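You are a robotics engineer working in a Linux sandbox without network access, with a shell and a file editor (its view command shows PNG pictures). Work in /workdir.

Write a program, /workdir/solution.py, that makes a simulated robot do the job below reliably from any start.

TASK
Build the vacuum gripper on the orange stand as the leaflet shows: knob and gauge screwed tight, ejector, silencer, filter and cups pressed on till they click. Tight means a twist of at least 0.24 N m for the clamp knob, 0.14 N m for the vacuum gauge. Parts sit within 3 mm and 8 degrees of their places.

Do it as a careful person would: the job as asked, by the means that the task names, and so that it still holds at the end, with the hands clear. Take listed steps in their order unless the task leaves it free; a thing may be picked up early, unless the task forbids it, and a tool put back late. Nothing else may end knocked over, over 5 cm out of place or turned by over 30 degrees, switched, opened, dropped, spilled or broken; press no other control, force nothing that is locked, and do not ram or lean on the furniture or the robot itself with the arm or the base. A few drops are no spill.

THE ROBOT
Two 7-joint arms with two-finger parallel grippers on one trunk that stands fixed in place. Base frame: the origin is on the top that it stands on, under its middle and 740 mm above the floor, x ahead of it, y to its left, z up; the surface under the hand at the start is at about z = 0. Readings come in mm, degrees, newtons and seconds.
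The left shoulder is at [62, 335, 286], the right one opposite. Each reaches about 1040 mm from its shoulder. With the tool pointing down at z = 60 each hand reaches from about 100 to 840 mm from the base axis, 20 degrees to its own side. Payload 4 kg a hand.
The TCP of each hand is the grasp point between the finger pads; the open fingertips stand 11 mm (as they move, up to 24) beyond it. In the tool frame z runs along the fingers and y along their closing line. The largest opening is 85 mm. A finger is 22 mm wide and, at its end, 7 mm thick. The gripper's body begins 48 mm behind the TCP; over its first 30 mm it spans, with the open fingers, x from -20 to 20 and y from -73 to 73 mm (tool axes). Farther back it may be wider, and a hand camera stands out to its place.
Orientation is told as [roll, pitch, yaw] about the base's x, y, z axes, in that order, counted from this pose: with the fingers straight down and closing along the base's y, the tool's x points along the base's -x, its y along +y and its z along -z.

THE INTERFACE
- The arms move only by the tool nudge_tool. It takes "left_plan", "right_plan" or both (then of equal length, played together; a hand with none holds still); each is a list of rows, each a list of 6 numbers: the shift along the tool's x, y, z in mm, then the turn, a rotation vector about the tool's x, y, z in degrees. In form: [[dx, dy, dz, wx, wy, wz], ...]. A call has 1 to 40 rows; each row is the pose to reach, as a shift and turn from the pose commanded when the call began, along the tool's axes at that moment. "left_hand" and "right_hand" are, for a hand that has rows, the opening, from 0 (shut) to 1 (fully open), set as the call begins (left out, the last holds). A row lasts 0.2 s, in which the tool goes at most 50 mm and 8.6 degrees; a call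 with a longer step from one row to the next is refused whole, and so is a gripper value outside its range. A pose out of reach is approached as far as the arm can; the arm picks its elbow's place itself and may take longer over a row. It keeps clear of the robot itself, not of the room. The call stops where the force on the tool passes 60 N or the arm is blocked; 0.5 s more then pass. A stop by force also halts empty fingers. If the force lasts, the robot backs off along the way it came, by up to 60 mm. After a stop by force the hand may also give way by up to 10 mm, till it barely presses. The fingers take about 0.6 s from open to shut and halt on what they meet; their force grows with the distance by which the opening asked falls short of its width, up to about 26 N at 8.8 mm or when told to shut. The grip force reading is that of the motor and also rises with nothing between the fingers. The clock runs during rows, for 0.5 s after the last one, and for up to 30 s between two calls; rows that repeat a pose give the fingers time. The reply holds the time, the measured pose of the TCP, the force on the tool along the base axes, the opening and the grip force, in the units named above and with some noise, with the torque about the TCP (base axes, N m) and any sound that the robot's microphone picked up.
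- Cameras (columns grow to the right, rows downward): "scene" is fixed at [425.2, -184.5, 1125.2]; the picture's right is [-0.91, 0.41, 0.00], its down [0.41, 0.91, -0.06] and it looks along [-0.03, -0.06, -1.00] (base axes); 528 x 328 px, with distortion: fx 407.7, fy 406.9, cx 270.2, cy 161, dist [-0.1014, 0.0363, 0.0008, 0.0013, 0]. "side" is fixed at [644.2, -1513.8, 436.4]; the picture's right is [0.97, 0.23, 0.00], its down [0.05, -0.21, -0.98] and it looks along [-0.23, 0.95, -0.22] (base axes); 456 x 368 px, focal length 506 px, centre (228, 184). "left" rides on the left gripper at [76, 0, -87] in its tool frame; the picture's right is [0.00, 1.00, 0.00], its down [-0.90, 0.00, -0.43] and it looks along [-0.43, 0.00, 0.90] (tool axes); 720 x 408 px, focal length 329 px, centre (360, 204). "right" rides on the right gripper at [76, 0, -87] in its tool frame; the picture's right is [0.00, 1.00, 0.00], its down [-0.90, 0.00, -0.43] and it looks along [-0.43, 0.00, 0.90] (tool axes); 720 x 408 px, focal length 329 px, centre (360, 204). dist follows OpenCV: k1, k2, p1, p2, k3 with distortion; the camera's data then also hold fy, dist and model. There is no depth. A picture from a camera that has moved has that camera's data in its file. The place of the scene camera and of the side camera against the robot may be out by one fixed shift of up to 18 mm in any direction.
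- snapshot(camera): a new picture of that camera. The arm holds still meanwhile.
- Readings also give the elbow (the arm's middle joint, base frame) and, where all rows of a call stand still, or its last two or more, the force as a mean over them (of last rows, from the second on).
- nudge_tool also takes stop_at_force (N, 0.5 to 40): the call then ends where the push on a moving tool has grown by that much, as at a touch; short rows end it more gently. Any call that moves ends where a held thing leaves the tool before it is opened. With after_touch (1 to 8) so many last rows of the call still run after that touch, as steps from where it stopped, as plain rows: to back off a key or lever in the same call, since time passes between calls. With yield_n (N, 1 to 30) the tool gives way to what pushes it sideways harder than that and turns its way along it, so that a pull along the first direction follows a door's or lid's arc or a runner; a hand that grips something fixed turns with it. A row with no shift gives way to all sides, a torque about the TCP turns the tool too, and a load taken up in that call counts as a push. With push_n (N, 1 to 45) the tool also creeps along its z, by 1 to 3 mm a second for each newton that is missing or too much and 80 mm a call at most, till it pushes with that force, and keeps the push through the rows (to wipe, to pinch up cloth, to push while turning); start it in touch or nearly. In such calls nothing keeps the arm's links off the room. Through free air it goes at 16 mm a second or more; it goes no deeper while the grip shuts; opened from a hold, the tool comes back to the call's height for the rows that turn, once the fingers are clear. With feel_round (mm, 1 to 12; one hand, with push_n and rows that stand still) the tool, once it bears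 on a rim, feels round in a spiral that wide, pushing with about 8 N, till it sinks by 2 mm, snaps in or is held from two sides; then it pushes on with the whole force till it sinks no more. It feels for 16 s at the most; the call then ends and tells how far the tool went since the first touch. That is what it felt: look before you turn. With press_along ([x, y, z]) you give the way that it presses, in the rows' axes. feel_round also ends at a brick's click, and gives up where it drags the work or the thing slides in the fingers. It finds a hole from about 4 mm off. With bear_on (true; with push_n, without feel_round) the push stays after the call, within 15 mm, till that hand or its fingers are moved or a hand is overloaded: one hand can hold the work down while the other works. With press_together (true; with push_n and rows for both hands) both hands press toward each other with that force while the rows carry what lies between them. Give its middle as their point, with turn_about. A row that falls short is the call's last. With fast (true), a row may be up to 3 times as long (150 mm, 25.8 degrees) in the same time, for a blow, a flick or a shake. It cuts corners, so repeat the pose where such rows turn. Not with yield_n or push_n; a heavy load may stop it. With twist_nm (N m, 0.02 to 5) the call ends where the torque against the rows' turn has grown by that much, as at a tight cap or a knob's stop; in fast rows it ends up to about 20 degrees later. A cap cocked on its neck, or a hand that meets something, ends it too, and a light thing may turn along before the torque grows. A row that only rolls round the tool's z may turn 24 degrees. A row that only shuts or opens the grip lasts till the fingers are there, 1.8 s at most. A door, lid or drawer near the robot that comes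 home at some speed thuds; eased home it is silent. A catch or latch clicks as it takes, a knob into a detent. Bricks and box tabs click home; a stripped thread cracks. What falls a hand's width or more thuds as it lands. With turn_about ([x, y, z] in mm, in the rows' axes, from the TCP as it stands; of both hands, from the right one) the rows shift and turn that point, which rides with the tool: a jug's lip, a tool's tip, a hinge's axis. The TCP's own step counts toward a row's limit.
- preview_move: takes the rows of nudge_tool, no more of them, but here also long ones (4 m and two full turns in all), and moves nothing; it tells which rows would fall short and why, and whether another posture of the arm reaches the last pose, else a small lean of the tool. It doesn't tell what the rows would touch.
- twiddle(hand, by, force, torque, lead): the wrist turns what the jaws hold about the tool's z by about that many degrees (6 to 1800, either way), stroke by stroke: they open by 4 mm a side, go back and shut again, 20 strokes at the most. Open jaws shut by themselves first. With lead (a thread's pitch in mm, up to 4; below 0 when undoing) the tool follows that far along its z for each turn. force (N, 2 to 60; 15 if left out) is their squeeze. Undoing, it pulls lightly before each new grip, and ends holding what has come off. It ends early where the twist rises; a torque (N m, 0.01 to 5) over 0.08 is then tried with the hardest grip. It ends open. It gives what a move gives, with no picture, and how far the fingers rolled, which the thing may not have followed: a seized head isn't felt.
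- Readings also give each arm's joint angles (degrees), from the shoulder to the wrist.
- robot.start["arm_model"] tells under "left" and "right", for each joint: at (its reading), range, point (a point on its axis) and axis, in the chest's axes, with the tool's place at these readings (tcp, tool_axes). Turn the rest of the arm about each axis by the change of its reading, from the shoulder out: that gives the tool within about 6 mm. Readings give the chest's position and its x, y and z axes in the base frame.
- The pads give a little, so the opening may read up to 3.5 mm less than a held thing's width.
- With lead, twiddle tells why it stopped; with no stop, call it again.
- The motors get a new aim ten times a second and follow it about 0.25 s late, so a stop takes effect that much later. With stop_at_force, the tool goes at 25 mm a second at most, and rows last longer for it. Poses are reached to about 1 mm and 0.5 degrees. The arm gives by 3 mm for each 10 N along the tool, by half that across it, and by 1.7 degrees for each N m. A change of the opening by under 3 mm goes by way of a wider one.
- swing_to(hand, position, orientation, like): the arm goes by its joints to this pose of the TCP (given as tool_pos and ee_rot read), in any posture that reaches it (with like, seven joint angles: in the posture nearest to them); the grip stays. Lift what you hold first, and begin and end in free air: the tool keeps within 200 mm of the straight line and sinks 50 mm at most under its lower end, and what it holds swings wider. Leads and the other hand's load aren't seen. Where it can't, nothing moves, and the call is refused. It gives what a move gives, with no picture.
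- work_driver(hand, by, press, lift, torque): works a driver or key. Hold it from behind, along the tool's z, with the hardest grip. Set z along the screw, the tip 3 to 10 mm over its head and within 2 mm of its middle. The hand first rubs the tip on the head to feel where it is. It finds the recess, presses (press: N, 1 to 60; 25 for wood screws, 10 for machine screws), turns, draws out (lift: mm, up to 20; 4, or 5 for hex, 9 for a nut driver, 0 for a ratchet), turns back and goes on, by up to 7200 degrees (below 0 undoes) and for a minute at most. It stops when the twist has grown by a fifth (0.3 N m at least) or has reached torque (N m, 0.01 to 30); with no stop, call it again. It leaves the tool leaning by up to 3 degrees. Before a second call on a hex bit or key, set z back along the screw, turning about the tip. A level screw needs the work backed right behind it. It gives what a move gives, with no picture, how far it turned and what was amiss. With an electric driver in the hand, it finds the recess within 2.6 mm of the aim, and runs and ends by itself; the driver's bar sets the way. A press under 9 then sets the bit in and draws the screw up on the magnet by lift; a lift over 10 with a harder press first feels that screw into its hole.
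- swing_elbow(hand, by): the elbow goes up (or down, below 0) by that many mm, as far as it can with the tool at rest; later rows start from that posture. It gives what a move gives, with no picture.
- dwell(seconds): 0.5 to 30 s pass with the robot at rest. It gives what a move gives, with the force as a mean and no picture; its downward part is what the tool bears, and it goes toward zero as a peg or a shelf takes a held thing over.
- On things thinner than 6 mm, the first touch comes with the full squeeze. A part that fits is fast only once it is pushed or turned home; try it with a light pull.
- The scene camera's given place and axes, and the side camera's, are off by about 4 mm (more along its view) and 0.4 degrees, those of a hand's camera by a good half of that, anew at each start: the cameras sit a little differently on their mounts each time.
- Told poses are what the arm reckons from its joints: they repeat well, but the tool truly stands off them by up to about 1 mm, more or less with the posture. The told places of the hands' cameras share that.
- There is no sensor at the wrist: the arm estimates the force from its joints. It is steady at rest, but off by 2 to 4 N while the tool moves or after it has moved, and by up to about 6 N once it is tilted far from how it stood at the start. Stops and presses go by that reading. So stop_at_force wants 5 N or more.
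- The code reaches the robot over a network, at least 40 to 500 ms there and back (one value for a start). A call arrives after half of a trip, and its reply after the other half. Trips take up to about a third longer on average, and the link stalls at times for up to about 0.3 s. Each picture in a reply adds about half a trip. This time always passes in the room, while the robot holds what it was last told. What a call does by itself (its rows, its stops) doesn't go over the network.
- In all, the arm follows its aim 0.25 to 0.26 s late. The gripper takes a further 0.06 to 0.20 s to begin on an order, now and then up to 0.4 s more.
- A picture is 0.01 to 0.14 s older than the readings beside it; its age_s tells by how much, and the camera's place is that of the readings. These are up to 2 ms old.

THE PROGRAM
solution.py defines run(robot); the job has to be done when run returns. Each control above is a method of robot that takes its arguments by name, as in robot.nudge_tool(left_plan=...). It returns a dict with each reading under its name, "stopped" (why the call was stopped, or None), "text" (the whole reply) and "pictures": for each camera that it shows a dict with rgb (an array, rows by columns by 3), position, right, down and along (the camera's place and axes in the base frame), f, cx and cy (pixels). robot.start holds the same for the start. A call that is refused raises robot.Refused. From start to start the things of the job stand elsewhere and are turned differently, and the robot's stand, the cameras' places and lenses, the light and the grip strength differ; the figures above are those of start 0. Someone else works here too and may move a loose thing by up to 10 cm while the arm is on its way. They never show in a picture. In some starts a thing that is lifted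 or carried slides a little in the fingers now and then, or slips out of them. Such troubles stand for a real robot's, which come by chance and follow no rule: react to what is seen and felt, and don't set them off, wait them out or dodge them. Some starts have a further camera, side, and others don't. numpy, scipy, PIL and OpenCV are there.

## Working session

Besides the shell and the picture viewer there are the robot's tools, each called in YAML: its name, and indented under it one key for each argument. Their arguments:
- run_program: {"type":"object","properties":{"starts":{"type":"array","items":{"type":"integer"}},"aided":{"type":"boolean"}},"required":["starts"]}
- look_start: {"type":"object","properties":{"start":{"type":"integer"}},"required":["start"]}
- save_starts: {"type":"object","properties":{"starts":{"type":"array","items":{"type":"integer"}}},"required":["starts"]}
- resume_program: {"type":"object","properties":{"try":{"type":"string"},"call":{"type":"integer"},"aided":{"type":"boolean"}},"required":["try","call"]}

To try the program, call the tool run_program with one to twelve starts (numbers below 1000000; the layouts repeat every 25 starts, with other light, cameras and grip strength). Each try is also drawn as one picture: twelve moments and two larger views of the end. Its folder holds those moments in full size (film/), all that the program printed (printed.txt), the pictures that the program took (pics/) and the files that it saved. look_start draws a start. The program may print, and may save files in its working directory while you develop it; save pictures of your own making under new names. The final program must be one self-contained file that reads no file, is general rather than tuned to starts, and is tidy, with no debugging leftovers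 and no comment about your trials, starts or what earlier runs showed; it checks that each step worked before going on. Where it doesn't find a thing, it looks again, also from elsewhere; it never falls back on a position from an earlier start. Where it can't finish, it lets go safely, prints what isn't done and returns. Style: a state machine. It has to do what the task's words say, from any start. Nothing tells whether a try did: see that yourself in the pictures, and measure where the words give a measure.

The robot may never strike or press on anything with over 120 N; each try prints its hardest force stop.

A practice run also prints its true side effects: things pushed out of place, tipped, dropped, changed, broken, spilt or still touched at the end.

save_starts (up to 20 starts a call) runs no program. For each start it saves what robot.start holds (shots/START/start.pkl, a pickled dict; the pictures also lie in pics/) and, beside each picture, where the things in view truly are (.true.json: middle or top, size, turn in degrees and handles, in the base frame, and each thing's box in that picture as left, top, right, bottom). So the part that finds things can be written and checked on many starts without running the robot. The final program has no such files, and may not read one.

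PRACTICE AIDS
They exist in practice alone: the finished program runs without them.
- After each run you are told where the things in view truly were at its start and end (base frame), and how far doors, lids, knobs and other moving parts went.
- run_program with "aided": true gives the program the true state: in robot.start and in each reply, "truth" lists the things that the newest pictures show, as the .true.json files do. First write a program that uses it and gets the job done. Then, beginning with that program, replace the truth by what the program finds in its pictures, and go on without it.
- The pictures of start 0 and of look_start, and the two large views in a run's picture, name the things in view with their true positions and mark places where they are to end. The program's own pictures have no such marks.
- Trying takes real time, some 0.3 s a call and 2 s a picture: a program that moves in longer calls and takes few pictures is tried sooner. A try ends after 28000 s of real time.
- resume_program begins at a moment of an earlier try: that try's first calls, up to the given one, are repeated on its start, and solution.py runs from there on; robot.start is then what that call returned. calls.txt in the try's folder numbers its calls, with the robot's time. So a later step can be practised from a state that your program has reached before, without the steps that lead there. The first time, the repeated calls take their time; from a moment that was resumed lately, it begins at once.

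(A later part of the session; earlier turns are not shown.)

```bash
        if np.linalg.norm(change[:3]) < 2.5 and abs(change[4]) < 4:
            move, share = fit_edges([view], [part], (1.5, 0.2, 0.6, 0.1, 0.5, 0.2), (6, 4, 3, 2, 1.5), anchor=anchor)
        plan.hold = inverse(move @ part.pose) @ view.tool
        return share

    def let_go(self):
        arm = self.plan.arm
        arm.grip(self.plan.part.kind.width + 11)
        self.holding = False

    # -- the states

    def survey(self):
        """Draws the hands back, calibrates their cameras and finds everything on the table."""
        world, views = self.world, []
        for arm in self.arms:
            arm.glide(lifted(arm.aim, max(350 - arm.aim[2, 3], 0)), rest=0, opening=FULL_OPENING)
            offset = arm.aim[:2, 3] - arm.chain.shoulder[:2]
            arm.glide(shift(*unit(offset) * 300 - offset) @ arm.aim, step=45)
        for yaw in (0, 50, 100):
            for arm in self.arms:
                arm.swing(shift(270, 150 * arm.side - 50, 350) @ turn(z=arm.side * yaw) @ DOWNWARD)
            for arm in self.arms:
                picture = arm.picture()
                if arm.table_colour is None:
                    arm.lens = calibrate_lens([self.link.robot.start["pictures"][arm.name], picture])
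                    arm.table_colour = arm.view(picture, ()).table_colour()
                views.append(arm.view(picture, self.planner.other(arm).bodies()))
                views[-1].judge_paints(arm.table_colour)
            if world.find_stand(views):
                break
        else:
            raise Trouble("the stand is nowhere to be seen")
        self.planner.choose_parking()
        world.expect(views)
        self.scan(EVERYWHERE, 300, views)
        views += self.scan((world.stand.middle[:2], 90), 190, [])
        world.find_furniture(views)
        world.update(views, EVERYWHERE)
        return State.CHOOSE

    def choose(self):
        if self.world.done == len(LEAFLET) or self.tries["trips"] >= MOST_TRIPS or self.tries["looks"] > 4 * MOST_TRIPS:
            return State.FINISH
        self.plan = self.planner.next_plan()
        if self.plan is None:
            return State.SEARCH
        way = difference(self.plan.arm.aim, lifted(self.plan.grasp, LOOK_RISE))
        fresh = self.looked_from is self.plan.arm and np.linalg.norm(way[:3]) < 14 and np.linalg.norm(way[3:]) < 17
        return State.GRASP if fresh else State.APPROACH

    def search(self):
        """Looks for the next step's part: where it was last, then on the assembly, then all over the table."""
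        world, kind = self.world, LEAFLET[self.world.done].kind
        self.tries["searches"] += 1
        if self.tries["searches"] > 6:
            return State.FINISH
        print(f"looking for the {kind.name}")
        if kind in self.last_seen:
            region = (self.last_seen.pop(kind), 200)
            world.update(self.scan(region, 220, []), region)
            return State.CHOOSE
        region = (world.stand.middle[:2], 130)
        views = self.scan(region, 220, [])
        world.update(views, region)
        if not any(part.kind is kind for part in world.loose):
            world.update(views, region, level=LEAFLET[min(world.done, 2)].place[2])
        if not any(part.kind is kind for part in world.loose) or self.tries["searches"] > 2:
            world.update(self.scan(EVERYWHERE, 300 - 30 * (self.tries["searches"] % 3), []), EVERYWHERE)
        return State.CHOOSE

    def approach(self):
        """Takes a close look at the part from above its grasp."""
        plan, arm, world = self.plan, self.plan.arm, self.world
        self.tries["looks"] += 1
        self.rise(self.planner.other(arm))
        self.rise(arm)
        if abs(arm.opening - wide_opening(plan.part.kind)) > 3:
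            arm.grip(wide_opening(plan.part.kind))
        self.come_down_to(arm, lifted(plan.grasp, LOOK_RISE), plan.grasp[2, 3] + LOOK_RISE + 30)
        bottom = plan.part.pose[2, 3] - plan.part.shape.depth_along(-plan.part.pose[2, :3])
        world.update([self.look(arm)], (plan.part.middle[:2], 110), target=plan.part, level=bottom * (bottom > 30))
        self.looked_from = arm
        if world.missing()[plan.part.kind]:
            print(f"the {plan.part.kind.name} isn't where it was")
            region = (plan.part.middle[:2], 130)
            world.update(self.scan(region, 220, []), region)
        return State.CHOOSE

    def grasp(self):
        plan, arm, kind = self.plan, self.plan.arm, self.plan.part.kind
        self.looked_from = None
        self.tries["trips"] += 1
        self.go(arm, lifted(plan.grasp, LOOK_RISE - 12), opening=plan.opening)
        arm.glide(plan.grasp, step=10, stop_at_force=TOUCH)
        if arm.pose[2, 3] - plan.grasp[2, 3] > 2.5:
            self.planner.failures.append((arm.name, plan.grasp))
            raise Trouble(f"the fingers met something on their way down to the {kind.name}")
        arm.grip(0)
        if not -4.5 < arm.opening - kind.width < 2:
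            found = arm.opening
            arm.grip(max(plan.opening, found + 8))
            self.planner.failures.append((arm.name, plan.grasp))
            raise Trouble(f"the fingers shut to {found:.0f} mm, which is not the {kind.name}")
        self.world.loose.remove(plan.part)
        self.holding = True
        self.go(arm, lifted(plan.grasp, 25), step=8, rest=0)
        return State.CARRY

    def carry(self):
        plan, arm = self.plan, self.plan.arm
        self.rise(arm)
        if plan.step is None:
            tool = plan.goal @ plan.hold
            self.come_down_to(arm, lifted(tool, 45), tool[2, 3] + LOOK_RISE + 10)
            return State.SET_DOWN
        self.tries["alignments"] = 0
        entry = CARRY_LEVEL + (plan.goal @ plan.hold)[2, 3] - plan.goal[2, 3]
        if plan.step.kind is FRAME:
            asides = [shift(*plan.goal[:3, 1] * side) @ self.hover_pose() for side in (-80, 80)]
            aside = next((lifted(pose, 20) for pose in asides if arm.reaches(lifted(pose, 20), 8)), None)
            if aside is not None:
                self.come_down_to(arm, aside, entry)
                self.world.refit(self.look(arm), [self.held])
                self.go(arm, lifted(self.hover_pose(), 20))
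        self.come_down_to(arm, self.hover_pose(), entry)
        return State.ALIGN

    def set_down(self):
        plan, arm, world = self.plan, self.plan.arm, self.world
        view = self.look(arm)
        self.measure_hold(view)
        world.update([view], (plan.goal[:2, 3], 70), held=self.held)
        if clearance(Body(plan.part.shape, plan.goal).balls(), world.loose) < 10:
            raise Trouble("the place on the table is taken")
        tool = plan.goal @ plan.hold
        self.go(arm, lifted(tool, 14))
        arm.glide(lifted(tool, -5), step=3, rest=0, stop_at_force=6)
        self.check_hold()
        self.let_go()
        arm.glide(lifted(arm.aim, 25), step=8, rest=0)
        world.loose.append(Thing.at(plan.part.kind, plan.goal))
        self.go(arm, lifted(tool, LOOK_RISE), opening=wide_opening(plan.part.kind))
        world.update([self.look(arm)], (plan.goal[:2, 3], 110), target=world.loose[-1])
        self.looked_from = arm
        self.last_seen[plan.part.kind] = plan.goal[:2, 3]
        return State.CHOOSE

    def hover_pose(self):
        step = self.plan.step
        return self.tool_over_seat(step.top - step.place[2] + HOVER)

    def tool_over_seat(self, height):
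        """The tool's pose that has the held part this high above its seat, as they were last seen."""
        seat = self.world.seat(self.plan.step)
        yaw = 0 if self.plan.step.kind.sides else heading(self.plan.goal[:, 0]) - heading(seat[:, 0])
        return seat @ shift(z=height) @ turn(z=yaw) @ self.plan.hold

    def height_over_seat(self):
        return self.plan.arm.pose[2, 3] - self.tool_over_seat(0)[2, 3]

    def align(self):
        """Measures the held part and its pin in one picture."""
        arm, kind = self.plan.arm, self.plan.part.kind
        self.tries["alignments"] += 1
        if self.tries["alignments"] > 3:
            raise Trouble(f"the {kind.name} doesn't go onto its pin")
        view = self.look(arm)
        self.measure_hold(view)
        if kind is not FRAME:
            self.world.refit(view, [self.held])
        if tilt_of(self.plan.hold) < 168:
            raise Trouble(f"the {kind.name} has turned in the fingers")
        return State.INSERT

    def insert(self):
        """Lowers the part over its pin, and feels for the pin where the part lands on top of it."""
        arm, step = self.plan.arm, self.plan.step
        top = step.top - step.place[2]
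        self.go(arm, self.tool_over_seat(top + 4), step=5, rest=2)
        for _ in range(3):
            arm.glide(self.tool_over_seat(-3), step=3, rest=0, stop_at_force=TOUCH)
            self.check_hold()
            height = self.height_over_seat()
            if height < (2 if step.joint is Joint.LAID else top - 2.2):
                break
            self.push(11, feel_round=4)
            if self.height_over_seat() > height - 1.5:
                self.go(arm, self.hover_pose(), step=8)
                return State.ALIGN
            height = self.height_over_seat()
            if step.joint is not Joint.LAID or height < 2:
                break
            self.plan.hold = self.plan.hold @ shift(*difference(self.tool_over_seat(height), arm.pose)[:3])
        if step.joint is Joint.LAID:
            self.let_go()
        return {Joint.LAID: State.VERIFY, Joint.SCREWED: State.SCREW, Joint.PRESSED: State.PRESS}[step.joint]

    def push(self, force, **options):
        """Pushes straight down with that force, eases off again, and tells whether a click was heard."""
        arm = self.plan.arm
        reply = arm.nudge([STILL] * 3, push_n=force, press_along=(-arm.aim[2, :3]).tolist(), **options)
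        if "now the measured" not in reply["text"]:
            arm.aim = lifted(arm.pose, -0.3 * force)
            arm.glide(lifted(arm.pose, 0.3), rest=0)
        self.check_hold()
        return "snap" in reply["text"] or "click" in reply["text"]

    def screw(self):
        """Takes the part anew, true to its thread, and turns it till it is tight."""
        arm, step = self.plan.arm, self.plan.step
        height = self.height_over_seat()
        self.let_go()
        self.plan.hold = straight_hold(step.kind)
        self.go(arm, self.tool_over_seat(height))
        for _ in range(4):
            reply = self.link.call("twiddle", hand=arm.name, by=1800, force=15, torque=step.twist, lead=1.25)
            arm.aim = arm.pose
            if reply["stopped"]:
                break
        if "torque asked" not in (reply["stopped"] or ""):
            self.last_seen[step.kind] = arm.aim[:2, 3]
            raise Trouble(f"the {step.kind.name} didn't come tight: {reply['stopped']}")
        return State.VERIFY

    def press(self):
        """Presses the part on, harder and harder, till it clicks."""
        clicked = any(self.push(force) for force in (16, 24, 32))
        self.let_go()
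        self.tries["clicks"] = int(clicked)
        return State.VERIFY

    def verify(self):
        """Looks whether the part sits at its place."""
        arm, world, step = self.plan.arm, self.world, self.plan.step
        arm.glide(lifted(arm.aim, 20), step=8, rest=0)
        self.go(arm, lifted(arm.aim, max(step.top - step.place[2], step.kind.shape.height - step.kind.tip) + 8))
        arm.grip(wide_opening(step.kind))
        view = self.look(arm)
        if step.kind is FRAME:
            world.frame_pose = world.seat(step)
        world.refit(view, [Thing.at(step.kind, world.seat(step))] if step.kind is not FRAME else [])
        seat = world.seat(step)
        fits = [(*fit_edges([view], [Body(step.kind.shape, lifted(seat, height))], (0.6, 0.6, 3, 0, 0, 3 * bool(step.kind.sides)),
                            (6, 4, 3, 2, 1.5), world.bodies()), height) for height in (0, 5, 10)]
        move, share, height = max(fits, key=lambda fit: fit[1])
        height += move[2, 3]
        print(f"{step.kind.name}: {height:.1f} mm over its seat, {share:.0%} of its edges seen")
        world.done += 1
        self.tries.clear()
        self.planner.failures.clear()
        return State.CHOOSE

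    def recover(self):
        """Gets the hands into free air; a part that is still held goes back to the table."""
        self.looked_from = None
        for arm in self.arms:
            arm.aim = arm.pose
            self.rise(arm)
        if not self.holding:
            return State.CHOOSE
        plan = self.plan = replace(self.plan, part=self.held, start=self.held.pose, step=None)
        plan.goal = self.planner.free_place(plan)
        return State.FINISH if plan.goal is None else State.CARRY

    def finish(self):
        """Lets go, takes the hands away and tells what is left to do."""
        try:
            for arm in self.arms:
                if arm in self.planner.parking:
                    self.rise(arm)
                    self.park(arm)
        except Trouble as trouble:
            print(f"finish: {trouble}")
        left = [step.kind.name for step in LEAFLET[self.world.done:]]
        print(f"Not done: {', '.join(left)}." if left else "The vacuum gripper is built.")


def run(robot):
    Job(robot).run()
E
sed -i 's/^def hand_balls(opening):/@cache\ndef hand_balls(opening):/' src/d_hand.py
cat > tmp/debug.py <<'E'


# ======== development harness
import pickle,time,os,sys,traceback
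np.set_printoptions(suppress=True,precision=1,linewidth=200)
DBG=dict(n=0,pics=0,job=None,state=None,t0=time.time())
_log=open('log.txt','w')
def dlog(*a): print(*a,file=_log,flush=True)
def _extra(r):
    keys=('clock','left_','right_','chest')
    return ' | '.join(l for l in r['text'].split('\n') if l and not l.startswith(keys) and 'joints allow' not in l)[:260]
_call=Link.call
def call(self,control,**k):
    t=time.time(); DBG['n']+=1
    try: r=_call(self,control,**k)
    except Trouble as e: dlog(DBG['n'],control,k,'REFUSED',e); raise
    h=k.get('hand') or ('left' if 'left_plan' in k else 'right'); G=lambda w:np.array(r[f'{h}_{w}'])
    o={a:(round(b,2) if isinstance(b,float) else b) for a,b in k.items() if a not in('hand','position','orientation','like','press_along') and not a.endswith('plan')}
    dlog(f"{DBG['n']:4d} t={r['clock']:.0f}/{time.time()-t:.1f} {control[:5]} {h[0]} {o or ''} p={G('tool_pos')} r={G('ee_rot')} F={G('force')} w={G('width')}",(G('joint angles').round() if control=='swing_to' else ''),_extra(r))
    return r
Link.call=call
def picture(self):
    r=self.link.robot.snapshot(camera=self.name); DBG['n']+=1; DBG['pics']+=1; job=DBG['job']
    e=dict(hand=self.name,pic=r['pictures'][self.name],reading={k:v for k,v in self.link.reading.items() if k not in('pictures','arm_model')},truth=r.get('truth'),state=DBG['state'],n=DBG['n'],job=freeze(job))
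    pickle.dump(e,open(f"p{DBG['pics']:03d}.pkl",'wb')); dlog(f"{DBG['n']:4d} picture {DBG['pics']} {self.name} {DBG['state']}"); DBG['truth']=r.get('truth')
    return e['pic']
Arm.picture=picture
KINDS={k.name:k for k in list(globals().values()) if isinstance(k,Kind)}
def freeze(job):
    T=lambda t:(t.kind.name,t.pose,t.quality); w=job.world; p=job.plan
    return dict(done=w.done,furniture=[T(t) for t in w.furniture],loose=[T(t) for t in w.loose],leaflet=w.leaflet,frame=w.frame_pose,inland=w.inland_map.astype(np.uint8),
      arms=[(a.aim,a.lens,a.table_colour) for a in job.arms],holding=job.holding,
      plan=p and dict(arm=p.arm.name,part=T(p.part),start=p.start,hold=p.hold,opening=p.opening,tilt=p.tilt,goal=p.goal,step=p.step and LEAFLET.index(p.step)))
def thaw(job,f):
    T=lambda t:Thing.at(KINDS[t[0]],t[1],t[2]); w=job.world
    w.done=f['done']; w.furniture=[T(t) for t in f['furniture']]; w.loose=[T(t) for t in f['loose']]; w.stand=w.furniture[0] if w.furniture else None
    w.leaflet=f['leaflet']; w.frame_pose=f['frame']; w.inland_map=f['inland'].astype(float)
    if w.leaflet is not None: w.room+=leaflet_bodies(w.leaflet); job.planner.choose_parking()
    for a,s in zip(job.arms,f['arms']): a.aim,a.lens,a.table_colour=s
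    job.holding=f['holding']; p=f['plan']
    if p:
        part=next((t for t in w.loose if t.kind.name==p['part'][0] and np.allclose(t.pose,p['part'][1])),None) or T(p['part'])
        job.plan=Plan(job.arms[p['arm']=='right'],part,p['start'],p['hold'],p['opening'],p['tilt'],0,p['goal'],None if p['step'] is None else LEAFLET[p['step']])
def say(t): return f"{t.kind.name.split()[-1]}{t.middle.round().astype(int)}"+(f"t{tilt_of(t.pose):.0f}" if tilt_of(t.pose)>3 else '')+f"q{t.quality:.2f}"
def _wrap(name):
    f=getattr(Job,name)
    def g(self):
        DBG['job']=self; DBG['state']=name; t=time.process_time(); n=DBG['n']
        if name in('choose','grasp','carry','align','insert','verify','press','screw'): pickle.dump(dict(job=freeze(self),state=name),open(f's{n:04d}_{name}.pkl','wb'))
        dlog(f"== {name} (step {self.world.done}, call {n}, real {time.time()-DBG['t0']:.0f})")
        if DBG.get('stop') and DBG['stop'](self,name): return State.FINISH
        try: r=f(self)
        except Trouble as e: dlog('   TROUBLE',e); raise
        p=self.plan
        if name=='choose' and p: dlog(f"   plan {p.arm.name} {say(p.part)} slant {180-tilt_of(p.hold):.0f} open {p.opening} ->",'step' if p.step else p.goal[:3,3],f'cpu {time.process_time()-t:.1f}')
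        if name in('survey','search'): dlog('   ',' '.join(say(t) for t in self.world.furniture+self.world.loose),f'cpu {time.process_time()-t:.1f}')
        if name=='align': dlog('   hold',difference(straight_hold(p.part.kind) if not p.part.kind.sides else frame(p.hold[:3,:3],straight_hold(p.part.kind)[:3,3]),p.hold),'seat',self.world.seat(p.step)[:3,3],round(heading(self.world.seat(p.step)[:,0]),1))
        return r
    setattr(Job,name,g)
for _s in State:
    if _s is not State.FINISH: _wrap(_s.name.lower())
_print=print
def print(*a,**k):
    if 'file' in k: return _print(*a,**k)
    _print(*a,**k); _print('   PRINT',*a,file=_log,flush=True)
RESUME=None
def run(robot):
    if RESUME:
        folder,name=RESUME; first=pickle.load(open(f'/workdir/runs/{folder}/first.pkl','rb')); now=robot.start
        class R:
            start={**first,**{k:v for k,v in now.items() if k!='pictures'}}
            def __getattr__(s,k): return getattr(robot,k)
        pickle.dump(first,open('first.pkl','wb'))
        job=Job(R()); s=pickle.load(open(f'/workdir/runs/{folder}/{name}.pkl','rb')); thaw(job,s['job']); DBG['n']=int(name[1:5])
        job.survey=lambda:State[s['state'].upper()]
    else:
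        pickle.dump(robot.start,open('first.pkl','wb')); job=Job(robot)
    DBG['job']=job
    try: job.run()
    except Exception: dlog(traceback.format_exc()); raise
E
cat > tmp/mk.sh <<'E'
#!/bin/bash
# mk.sh [extra python lines]
cd /workdir; cat src/*.py tmp/debug.py > solution.py; for l in "$@"; do echo "$l" >> solution.py; done
cd tmp && python3 -c "import sys; sys.path.insert(0,'..'); import solution" && echo built
E
chmod +x tmp/mk.sh; tmp/mk.sh
cat > tmp/t_find.py <<'E'
from dev import *
from truth import truth
exec(load('k')); g=globals(); np.set_printoptions(suppress=True,precision=1)
for s,L in logs(sys.argv[1]).items():
    arms,V=mkviews(g,L); t0=time.time(); w=World(list(arms.values()))
    w.find_stand(V); w.find_furniture(V); w.update(V,EVERYWHERE); t1=time.time()
    print(s,w.stand.pose[:3,3],round(heading(w.stand.pose[:,0]),1),[round(pin_merit(V,w.stand.pose@turn(z=y),[]),2) for y in (0,90,180,270)],'leaflet',w.leaflet[:2,3],round(heading(w.leaflet[:,0]),1),[(x.kind.name,round(float(x.quality),2)) for x in w.furniture],round(t1-t0,1))
    out=[]
    for x in w.loose:
        t=min((t for t in truth(s%25) if t['name']==x.kind.name),key=lambda t:apart(t['centre'],x.middle))
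        out.append(f"{x.kind.name.split()[-1]} {x.quality:.2f} e{np.linalg.norm(t['centre']-x.middle):.1f}"+(f" t{tilt_of(x.pose):.0f}/{t['tilt']}" if abs(tilt_of(x.pose)-t['tilt'])>5 else '')+(f" y{wrap(heading(x.pose[:,0])-t['yaw']):.0f}" if x.kind.sides else ''))
    print('  ',len(w.loose),', '.join(out))
    P=Planner(list(arms.values()),w); P.choose_parking(); t0=time.time(); views=list(V)
    for a,p in P.lookouts(EVERYWHERE,300,views):
        v=View(V[0].__dict__|{'f':329,'cx':360,'cy':204},p@LENS,[Body(finger_shape(85),p)]); views.append(v); print('    look',a.name,p[:3,3],round(heading(-p[:,0])),end=';')
    print(round(time.time()-t0,1)); t0=time.time()
    p=P.next_plan(); print('   plan',p and (p.arm.name,p.part.kind.name,p.part.middle,p.goal[:3,3],bool(p.step)),round(time.time()-t0,1))
E
python3 tmp/t_find.py 013
```

```text
built
100 [ 390.7 -175.7   -0.5] -45.0 [0.81, 0.14, 0.18, 0.18] leaflet [452.4 -25.3] -44.0 [('stand', 0.8), ('wide tray', 0.85), ('narrow tray', 0.92), ('washer rest', 0.65)] 7.5
   15 frame 0.92 e0.4 y0, plate 0.77 e0.7 y-0, ejector 0.85 e1.4, sleeve 0.81 e0.7, knob 0.80 e1.2, silencer 0.80 e0.4, filter 0.79 e0.8, washer 0.77 e0.6, cup 0.74 e1.5, sleeve 0.74 e0.3, cup 0.74 e14.3, cup 0.73 e0.8, gauge 0.72 e1.3, sleeve 0.71 e0.6, sleeve 0.60 e0.7
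0.3
   plan None 29.2
104 [ 352.9 -100.6    0.5] -90.0 [0.78, 0.1, 0.14, 0.02] leaflet [505.3 -61.5] -90.4 [('stand', 0.92), ('wide tray', 0.95), ('narrow tray', 0.82), ('washer rest', 0.61)] 6.9
   15 frame 0.92 e0.8 y-0, knob 0.87 e1.5, ejector 0.84 e0.9, gauge 0.83 e0.9, cup 0.79 e1.1, filter 0.79 e1.5, silencer 0.78 e1.7, sleeve 0.76 e1.2, sleeve 0.76 e1.5, sleeve 0.75 e0.7, cup 0.74 e1.0, cup 0.73 e1.6, sleeve 0.67 e1.4, cup 0.64 e0.9, washer 0.63 e0.9
0.3
   plan None 2.4
110 [ 351.6 -200.9   -1.3] -89.9 [0.75, 0.12, 0.24, 0.04] leaflet [ 501.8 -151.8] -89.5 [('stand', 0.79), ('wide tray', 0.98), ('narrow tray', 0.77), ('washer rest', 0.65)] 7.0
   12 frame 0.91 e1.1 y-0, plate 0.79 e2.0 y0, ejector 0.82 e1.2, filter 0.82 e1.0, sleeve 0.72 e1.4, gauge 0.72 e2.5, knob 0.71 e1.1 t180/0, cup 0.71 e1.7, cup 0.70 e2.0, cup 0.70 e2.3, washer 0.69 e1.3, sleeve 0.68 e1.6
0.3
   plan None 7.3
113 [319.9 105.3   0.5] -134.8 [0.64, 0.02, 0.07, 0.12] leaflet [453.5  29.7] -135.3 [('stand', 0.9), ('wide tray', 0.89), ('narrow tray', 0.88), ('washer rest', 0.68)] 6.3
   13 frame 0.88 e2.1 y0, plate 0.79 e1.1 y1, sleeve 0.88 e2.1, gauge 0.83 e1.1, cup 0.81 e1.0, silencer 0.79 e1.7, sleeve 0.76 e1.5, cup 0.74 e1.2, knob 0.73 e1.0 t180/0, sleeve 0.73 e1.0, cup 0.68 e1.1, washer 0.67 e0.8, silencer 0.59 e394.8
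0.3
   plan None 13.0
116 [320.1 105.2   1.3] -134.9 [0.71, 0.02, 0.09, 0.14] leaflet [474.   62.3] -134.4 [('stand', 0.86), ('wide tray', 0.89), ('narrow tray', 0.89), ('washer rest', 0.63)] 6.5
   11 frame 0.92 e1.1 y0, plate 0.77 e1.4 y0, ejector 0.82 e1.0, sleeve 0.80 e16.3 t90/0, sleeve 0.75 e1.0, cup 0.75 e1.2, sleeve 0.75 e1.7, cup 0.72 e2.0, knob 0.69 e0.9, washer 0.65 e1.4, sleeve 0.63 e3.4 t23/0
0.2
   plan None 17.4
122 [ 352.6 -100.    -1.3] -89.7 [0.7, 0.11, 0.16, 0.05] leaflet [501.6 -25.2] -88.9 [('stand', 0.91), ('wide tray', 0.97), ('narrow tray', 0.75), ('washer rest', 0.54)] 7.7
   16 frame 0.90 e0.6 y0, plate 0.71 e0.7 y-0, knob 0.85 e1.3, filter 0.85 e1.0, cup 0.81 e1.2, ejector 0.80 e0.8, silencer 0.76 e0.7, cup 0.74 e1.4, cup 0.73 e1.8, cup 0.68 e3.5 t23/0, sleeve 0.68 e0.6, sleeve 0.67 e1.0, sleeve 0.67 e0.7, sleeve 0.67 e0.5, gauge 0.64 e2.4, washer 0.59 e0.8
0.3
   plan None 27.6
```

```bash
cd /workdir && wc -l src/*.py tmp/*.py && cat src/a_head.py src/b_shapes.py src/c_kit.py
```

```text
    91 src/a_head.py
   194 src/b_shapes.py
   114 src/c_kit.py
    57 src/d_hand.py
    51 src/e_chain.py
   210 src/f_sight.py
   146 src/g_arm.py
   179 src/h_find.py
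   131 src/i_world.py
   259 src/j_plan.py
   431 src/k_job.py
    35 tmp/ba.py
    14 tmp/collect1.py
   121 tmp/core0.py
    80 tmp/debug.py
    58 tmp/dev.py
    55 tmp/exp1.py
    53 tmp/exp2.py
    66 tmp/exp3.py
    55 tmp/exp_lib.py
    35 tmp/lib0.py
    21 tmp/m1.py
    23 tmp/m2.py
    45 tmp/m3.py
    12 tmp/m4.py
    32 tmp/m5.py
    28 tmp/m6.py
    27 tmp/m7.py
    13 tmp/m8.py
    37 tmp/m9.py
    14 tmp/mont.py
    11 tmp/mont2.py
    22 tmp/ortho.py
     8 tmp/show.py
    11 tmp/t_cal.py
     8 tmp/t_cal2.py
    16 tmp/t_chain.py
    17 tmp/t_find.py
    12 tmp/t_paint.py
    17 tmp/truth.py
     5 tmp/v1.py
     5 tmp/v2.py
  2819 total
"""Builds the vacuum gripper on the orange stand, in the order of the leaflet.

Lengths are in mm, angles in degrees, forces in N. Poses are 4 x 4 matrices.
"""
import itertools
import math
from collections import Counter, namedtuple
from dataclasses import dataclass, replace
from enum import Enum, auto
from functools import cache, cached_property

import cv2
import numpy as np
from scipy.spatial.transform import Rotation

# ---------------------------------------------------------------- geometry

UP = np.array([0.0, 0.0, 1.0])


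def frame(rotation=None, origin=(0, 0, 0)):
    pose = np.eye(4)
    if rotation is not None:
        pose[:3, :3] = rotation
    pose[:3, 3] = origin
    return pose


def shift(x=0.0, y=0.0, z=0.0):
    return frame(None, (x, y, z))


def turn(x=0.0, y=0.0, z=0.0):
    """The turn by a rotation vector."""
    return frame(cv2.Rodrigues(np.radians(np.array([x, y, z], float)))[0])


def along(origin, direction):
    """A pose at the origin whose z has been tipped into the direction by the shortest way."""
    axis = np.cross(UP, direction)
    axis = unit(axis) if np.linalg.norm(axis) > 1e-6 else np.array([1.0, 0.0, 0.0])
    return shift(*origin) @ turn(*axis * angle_between(UP, direction))


def lifted(pose, height):
    return shift(z=height) @ pose


def inverse(pose):
    return frame(pose[:3, :3].T, -pose[:3, :3].T @ pose[:3, 3])


def carry(pose, points):
    return np.asarray(points, float) @ pose[:3, :3].T + pose[:3, 3]


def unit(vectors):
    return vectors / np.maximum(np.linalg.norm(vectors, axis=-1, keepdims=True), 1e-9)


def wrap(angle):
    return (angle + 180.0) % 360.0 - 180.0


def heading(vector):
    return math.degrees(math.atan2(vector[1], vector[0]))


def angle_between(a, b):
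    return math.degrees(math.acos(np.clip(unit(a) @ unit(b), -1, 1)))


def difference(start, end):
    """Shift and rotation vector that lead from one pose to another, in the first one's axes."""
    step = inverse(start) @ end
    return np.r_[step[:3, 3], Rotation.from_matrix(step[:3, :3]).as_rotvec(degrees=True)]


def apart(a, b):
    """Distance between two points, seen from above."""
    return math.hypot(a[0] - b[0], a[1] - b[1])


def tilt_of(pose):
    return angle_between(pose[:3, 2], UP)


def grid(*axes):
    return np.stack(np.meshgrid(*axes, indexing="ij"), -1).reshape(-1, len(axes))


# ---------------------------------------------------------------- shapes

TABLE, WOOD, ORANGE, RED, BLUE, GREEN, BRASS, BLACK, WHITE, SHINY = range(10)

# A round solid has the radius a at z0 and b at z1; a box has the half sizes a and b.
# edges names those that show in a picture: b(ottom), t(op), s(ides).
Solid = namedtuple("Solid", "round x y z0 z1 a b paint edges")


def drum(z0, z1, radius, paint, top=None, x=0.0, y=0.0, edges="bts"):
    return Solid(True, x, y, z0, z1, radius, radius if top is None else top, paint, edges)


def box(z0, z1, half_x, half_y, paint, x=0.0, y=0.0, edges="bts"):
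    return Solid(False, x, y, z0, z1, half_x, half_y, paint, edges)


def hole(z, radius, x=0.0, y=0.0):
    return drum(z - 0.05, z + 0.05, radius, BLACK, x=x, y=y, edges="t")


def pin(z0, z1, radius, paint, x=0.0, y=0.0):
    return [drum(z0, z1 - 1, radius, paint, x=x, y=y, edges="bs"),
            drum(z1 - 1, z1, radius, paint, radius - 1, x, y, "t")]


def line(start, end, count=None):
    """Points along a line, each followed by the line's direction."""
    start, end = np.array(start, float), np.array(end, float)
    count = count or int(np.clip(np.linalg.norm(end - start) / 2, 3, 30))
    part = (np.arange(count)[:, None] + 0.5) / count
    return np.c_[start + part * (end - start), np.tile(unit(end - start), (count, 1))]


def slab(origin, rays, low, high):
    first, second = (low - origin) / rays, (high - origin) / rays
    return np.minimum(first, second), np.maximum(first, second)


class Shape:
    """A rigid thing, made of boxes and round solids that stand along its z."""

    def __init__(self, solids, lines=()):
        self.solids = solids
        self.lines = list(lines)
        self.height = max(s.z1 for s in solids)
        spans = np.array([(max(s.a, s.b),) * 2 if s.round else (s.a, s.b) for s in solids])
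        places = np.array([(s.x, s.y) for s in solids])
        low = np.r_[(places - spans).min(0), min(s.z0 for s in solids)]
        high = np.r_[(places + spans).max(0), self.height]
        self.middle, self.half = (low + high) / 2, (high - low) / 2
        self.reach = float(np.linalg.norm(self.half))

    @cached_property
    def fixed_edges(self):
        found = list(self.lines)
        for s in self.solids:
            corners = [(s.x + i * s.a, s.y + j * s.b) for i, j in ((1, 1), (-1, 1), (-1, -1), (1, -1))]
            for name, z, radius in (("b", s.z0, s.a), ("t", s.z1, s.b)):
                if name in s.edges and s.round:
                    angles = np.linspace(0, 2 * np.pi, int(np.clip(4 * radius, 16, 80)), endpoint=False)
                    cos, sin = np.cos(angles), np.sin(angles)
                    found.append(np.c_[s.x + radius * cos, s.y + radius * sin, z + 0 * cos, -sin, cos, 0 * cos])
                elif name in s.edges:
                    found += [line((*corners[i - 1], z), (*corners[i], z)) for i in range(4)]
            if "s" in s.edges and not s.round:
                found += [line((*corner, s.z0), (*corner, s.z1)) for corner in corners]
        return found

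    def depth_along(self, direction):
        """How far the shape reaches from its origin in that direction."""
        x, y, z = direction
        return max(s.x * x + s.y * y + height * z + (radius * math.hypot(x, y) if s.round else s.a * abs(x) + s.b * abs(y))
                   for s in self.solids for height, radius in ((s.z0, s.a), (s.z1, s.b)))

    @cached_property
    def balls(self):
        """Balls (x, y, z, radius) that about fill the shape."""
        def spaced(low, high, radius):
            count = max(1, math.ceil((high - low) / radius) - 1)
            return np.linspace(low + radius, high - radius, count)

        found = []
        for s in self.solids:
            half_x, half_y = (max(s.a, s.b),) * 2 if s.round else (s.a, s.b)
            radius = min(half_x, half_y, (s.z1 - s.z0) / 2)
            if radius > 1:
                places = grid(spaced(-half_x, half_x, radius), spaced(-half_y, half_y, radius),
                              spaced(s.z0, s.z1, radius))
                if s.round:
                    out = np.linalg.norm(places[:, :2], axis=1, keepdims=True)
                    places[:, :2] *= np.minimum(1, (half_x - radius) / np.maximum(out, 1e-6))
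                found.append(np.c_[places + (s.x, s.y, 0), np.full(len(places), radius)])
        return np.vstack(found)

    def edges(self, eye):
        """Edge points and their directions, with the round solids' outlines as the eye sees them."""
        found = list(self.fixed_edges)
        for s in self.solids:
            offset = complex(eye[0] - s.x, eye[1] - s.y)
            radius = s.a + (s.b - s.a) * (eye[2] - s.z0) / (s.z1 - s.z0)
            if s.round and "s" in s.edges and abs(radius) < abs(offset):
                for side in (1, -1):
                    angle = np.angle(offset) + side * math.acos(radius / abs(offset))
                    cos, sin = math.cos(angle), math.sin(angle)
                    found.append(line((s.x + s.a * cos, s.y + s.a * sin, s.z0),
                                      (s.x + s.b * cos, s.y + s.b * sin, s.z1)))
        return np.vstack(found)

    def cast(self, eye, rays):
        """How far each ray gets before it meets the shape, and the paint that it meets."""
        depth, paint = np.full(len(rays), np.inf), np.full(len(rays), TABLE)
        dx, dy, dz = np.where(np.abs(rays) < 1e-9, 1e-9, rays).T
        for s in self.solids:
            x, y = eye[0] - s.x, eye[1] - s.y
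            near, far = slab(eye[2], dz, s.z0, s.z1)
            if s.round:
                slope = (s.b - s.a) / (s.z1 - s.z0)
                radius, growth = s.a + slope * (eye[2] - s.z0), slope * dz
                a = dx * dx + dy * dy - growth * growth + 1e-12
                b = x * dx + y * dy - radius * growth
                c = x * x + y * y - radius * radius
                square = b * b - a * c
                flank = (-b - np.sqrt(np.abs(square))) / a
                on_cap = (a * near + 2 * b) * near + c < 0
                near = np.where(on_cap, near, np.where((square > 0) & (flank > near), flank, np.inf))
            else:
                for origin, along, half in ((x, dx, s.a), (y, dy, s.b)):
                    low, high = slab(origin, along, -half, half)
                    near, far = np.maximum(near, low), np.minimum(far, high)
            hit = (near < far) & (near > 0) & (near < depth)
            depth[hit], paint[hit] = near[hit], s.paint
        return depth, paint

    def distance(self, points):
        """Distance of each point from the shape, below zero inside it."""
        best = np.full(len(points), np.inf)
        for s in self.solids:
            x, y = points[:, 0] - s.x, points[:, 1] - s.y
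            over = np.maximum(s.z0 - points[:, 2], points[:, 2] - s.z1)
            if s.round:
                gaps = np.array([np.hypot(x, y) - np.interp(points[:, 2], (s.z0, s.z1), (s.a, s.b)), over])
            else:
                gaps = np.array([np.abs(x) - s.a, np.abs(y) - s.b, over])
            best = np.minimum(best, np.linalg.norm(np.maximum(gaps, 0), axis=0) + np.minimum(gaps.max(0), 0))
        return best


@dataclass(eq=False)
class Body:
    """A shape at a pose."""
    shape: Shape
    pose: np.ndarray

    @property
    def middle(self):
        return carry(self.pose, self.shape.middle)

    def cast(self, eye, rays):
        return self.shape.cast(carry(inverse(self.pose), eye), rays @ self.pose[:3, :3])

    def distance(self, points):
        return self.shape.distance(carry(inverse(self.pose), points))

    def balls(self):
        return carry_balls(self.pose, self.shape.balls)


def carry_balls(pose, balls):
    return np.c_[carry(pose, balls[:, :3]), balls[:, 3]]


def clearance(balls, bodies, enough=30.0):
    """The narrowest gap between the balls and the bodies, as far as it is less than enough."""
    for body in bodies:
        near = balls[np.linalg.norm(balls[:, :3] - body.middle, axis=1) - balls[:, 3] < body.shape.reach + enough]
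        if len(near):
            enough = min(enough, float((body.distance(near[:, :3]) - near[:, 3]).min()))
    return enough


def cast_all(bodies, eye, rays):
    """How far each ray gets before it meets one of the bodies, and the paint that it meets."""
    depth, paint = np.full(len(rays), np.inf), np.full(len(rays), TABLE)
    for body in bodies:
        offset = body.middle - eye
        near = np.flatnonzero(offset @ offset - np.maximum(rays @ offset, 0) ** 2 < body.shape.reach ** 2)
        if len(near):
            far, colour = body.cast(eye, rays[near])
            first = far < depth[near]
            depth[near[first]], paint[near[first]] = far[first], colour[first]
    return depth, paint


# ---------------------------------------------------------------- the kit


@dataclass(frozen=True, eq=False)
class Kind:
    """A sort of thing on the table: how it looks and how it is taken. Heights count from its bottom."""
    name: str
    shape: Shape
    marks: tuple           # paints that give it away, each with a height and a radius
    sides: int = 0         # how many turns leave its outline as it is; 0 if it is round
    width: float = 0.0     # between the fingers
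    tip: float = 0.0       # height of the fingertips in a straight grasp
    band: tuple = ()       # heights between which it is that wide
    tilts: tuple = (0,)    # how it may come to rest


STEMS = [(i * 88.0, j * 48.0) for i in (1, -1) for j in (1, -1)]
GAUGE_AT, EJECTOR_AT, FILTER_AT, PIN_AT = 58.0, -46.0, -88.0, -19.0
LEANING, LYING, INVERTED = 20, 90, 180


def tray_shape(half_width, rows):
    pegs = [drum(9, 17, 2.4, WOOD, x=x, y=y, edges="") for x in (-78, -26, 26, 78) for y in rows]
    return Shape([box(0, 9, 99.5, half_width, WOOD, edges="t"), *pegs])


STAND = Kind("stand", Shape(
    [box(0, 8, 49.8, 49.8, ORANGE), drum(8, 28, 34, ORANGE, edges="b"), drum(28, 40, 31.4, SHINY),
     *pin(40, 81, 4, SHINY), *pin(40, 61, 3, SHINY, y=PIN_AT)]), ((ORANGE, 8, 50),), sides=4)
WIDE_TRAY = Kind("wide tray", tray_shape(47.5, (-26, 26)), ((WOOD, 9, 55),), sides=2)
NARROW_TRAY = Kind("narrow tray", tray_shape(21.5, (0,)), ((WOOD, 9, 25),), sides=2)
REST = Kind("washer rest", Shape(
    [box(0, 4, 24.8, 19.8, WOOD, edges="t"), drum(4, 13, 7, WOOD, edges=""), drum(13, 19, 3.4, WOOD, edges="t")]),
    ((WOOD, 4, 24),), sides=2)

PLATE = Kind("adapter plate", Shape(
    [box(0, 12, 27, 27, BLUE), hole(12, 4.6), hole(12, 3.6, y=PIN_AT)]),
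    ((BLUE, 12, 27),), sides=4, width=54, tip=2, band=(0, 12))
FRAME = Kind("gripper frame", Shape(
    [box(0, 12, 74.8, 26, WHITE, edges="t"), box(0, 12, 12.8, 60.6, WHITE, x=87.6, edges="t"),
     box(0, 12, 12.8, 60.6, WHITE, x=-87.6, edges="t"), hole(12, 4.6), hole(12, 3.6, y=PIN_AT),
     *pin(12, 20.7, 4.9, BRASS, x=GAUGE_AT), *pin(12, 21, 4.9, BRASS, x=EJECTOR_AT),
     *pin(12, 21, 2.9, BRASS, x=FILTER_AT), *(s for x, y in STEMS for s in pin(12, 58, 4, SHINY, x, y))]),
    ((WHITE, 12, 30),), sides=2, width=52, tip=1.5, band=(0, 12))
WASHER = Kind("washer", Shape(
    [drum(0, 4, 11.9, WHITE), hole(4, 4.6), hole(0, 4.6)]),
    ((WHITE, 17, 12), (WHITE, 4, 12)), width=24, tip=0.6, band=(0, 4))
KNOB = Kind("clamp knob", Shape(
    [drum(0, 5, 12, BLACK), drum(5, 16, 15.8, BLACK), hole(16, 4.6), hole(0, 4.6)]),
    ((BLACK, 12, 16),), width=32, tip=5, band=(5, 16), tilts=(0, LYING, INVERTED))
GAUGE = Kind("vacuum gauge", Shape(
    [drum(0, 10.7, 9.6, BRASS), drum(10.7, 25.7, 16.4, SHINY), drum(25.7, 27, 16.4, WHITE, 15, edges="t"),
     hole(0, 5.3)]),
    ((WHITE, 27, 15), (BRASS, 22, 9)), width=33, tip=11, band=(11, 25.5), tilts=(0, 58, LYING, INVERTED))
EJECTOR = Kind("ejector", Shape(
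    [drum(0, 25, 10.9, BRASS), *pin(25, 34, 3.2, BRASS), hole(0, 5.3)]),
    ((BRASS, 18, 12),), width=22, tip=6, band=(0, 25), tilts=(0, LEANING, LYING))
SILENCER = Kind("silencer", Shape(
    [drum(0, 22, 8, WHITE), drum(22, 24, 8, WHITE, 6, edges="t"), hole(0, 3.6)]),
    ((WHITE, 21, 8),), width=16, tip=5, band=(0, 22), tilts=(0, LYING, INVERTED))
FILTER = Kind("air filter", Shape(
    [drum(0, 10.3, 10.4, BLACK), drum(10.3, 28.7, 10.4, GREEN, edges="ts"),
     drum(28.7, 32, 10.4, GREEN, 7.5, edges="t")]),
    ((GREEN, 20, 11),), width=21, tip=10, band=(0, 28.5), tilts=(0, LEANING, LYING, INVERTED))
SLEEVE = Kind("stem sleeve", Shape(
    [drum(0, 36, 8.9, BLACK), hole(36, 4.6), hole(0, 4.6)]),
    ((BLACK, 18, 11),), width=18, tip=16, band=(0, 36), tilts=(0, LEANING, LYING))
CUP = Kind("suction cup", Shape(
    [drum(0, 11, 8.9, BRASS, edges="bs"), drum(11, 15.8, 9, RED, 13.9, edges="t"),
     drum(15.8, 19.5, 13.9, RED, 9, edges=""), drum(19.5, 27, 9, RED, 16.1, edges="t"), hole(0, 4.4)]),
    ((RED, 22, 15),), width=32, tip=8, band=(22, 27), tilts=(0, LEANING, 75, INVERTED))


class Joint(Enum):
    LAID = auto()
    SCREWED = auto()
    PRESSED = auto()


@dataclass(frozen=True, eq=False)
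class Step:
    """One step of the leaflet. Its place is told in the axes of the stand or of the frame."""
    kind: Kind
    base: Kind
    place: tuple        # of the part's bottom, once it is home
    top: float          # height of the pin that it goes over
    joint: Joint = Joint.LAID
    twist: float = 0.0  # N m to tighten it with


LEAFLET = [
    Step(PLATE, STAND, (0, 0, 40), 81),
    Step(FRAME, STAND, (0, 0, 52), 81),
    Step(WASHER, STAND, (0, 0, 64), 81),
    Step(KNOB, STAND, (0, 0, 68), 81, Joint.SCREWED, 0.33),
    Step(GAUGE, FRAME, (GAUGE_AT, 0, 12), 21, Joint.SCREWED, 0.2),
    Step(EJECTOR, FRAME, (EJECTOR_AT, 0, 12), 21, Joint.PRESSED),
    Step(SILENCER, FRAME, (EJECTOR_AT, 0, 38), 46, Joint.PRESSED),
    Step(FILTER, FRAME, (FILTER_AT, 0, 12), 21, Joint.PRESSED),
    *(Step(SLEEVE, FRAME, (x, y, 12), 58) for x, y in STEMS),
    *(Step(CUP, FRAME, (x, y, 48), 58, Joint.PRESSED) for x, y in STEMS)]


@dataclass(eq=False)
class Thing(Body):
    """A body that is known for what it is."""
    kind: Kind = None
    quality: float = 1.0

    @classmethod
    def at(cls, kind, pose, quality=1.0):
        return cls(kind.shape, pose, kind, quality)
```

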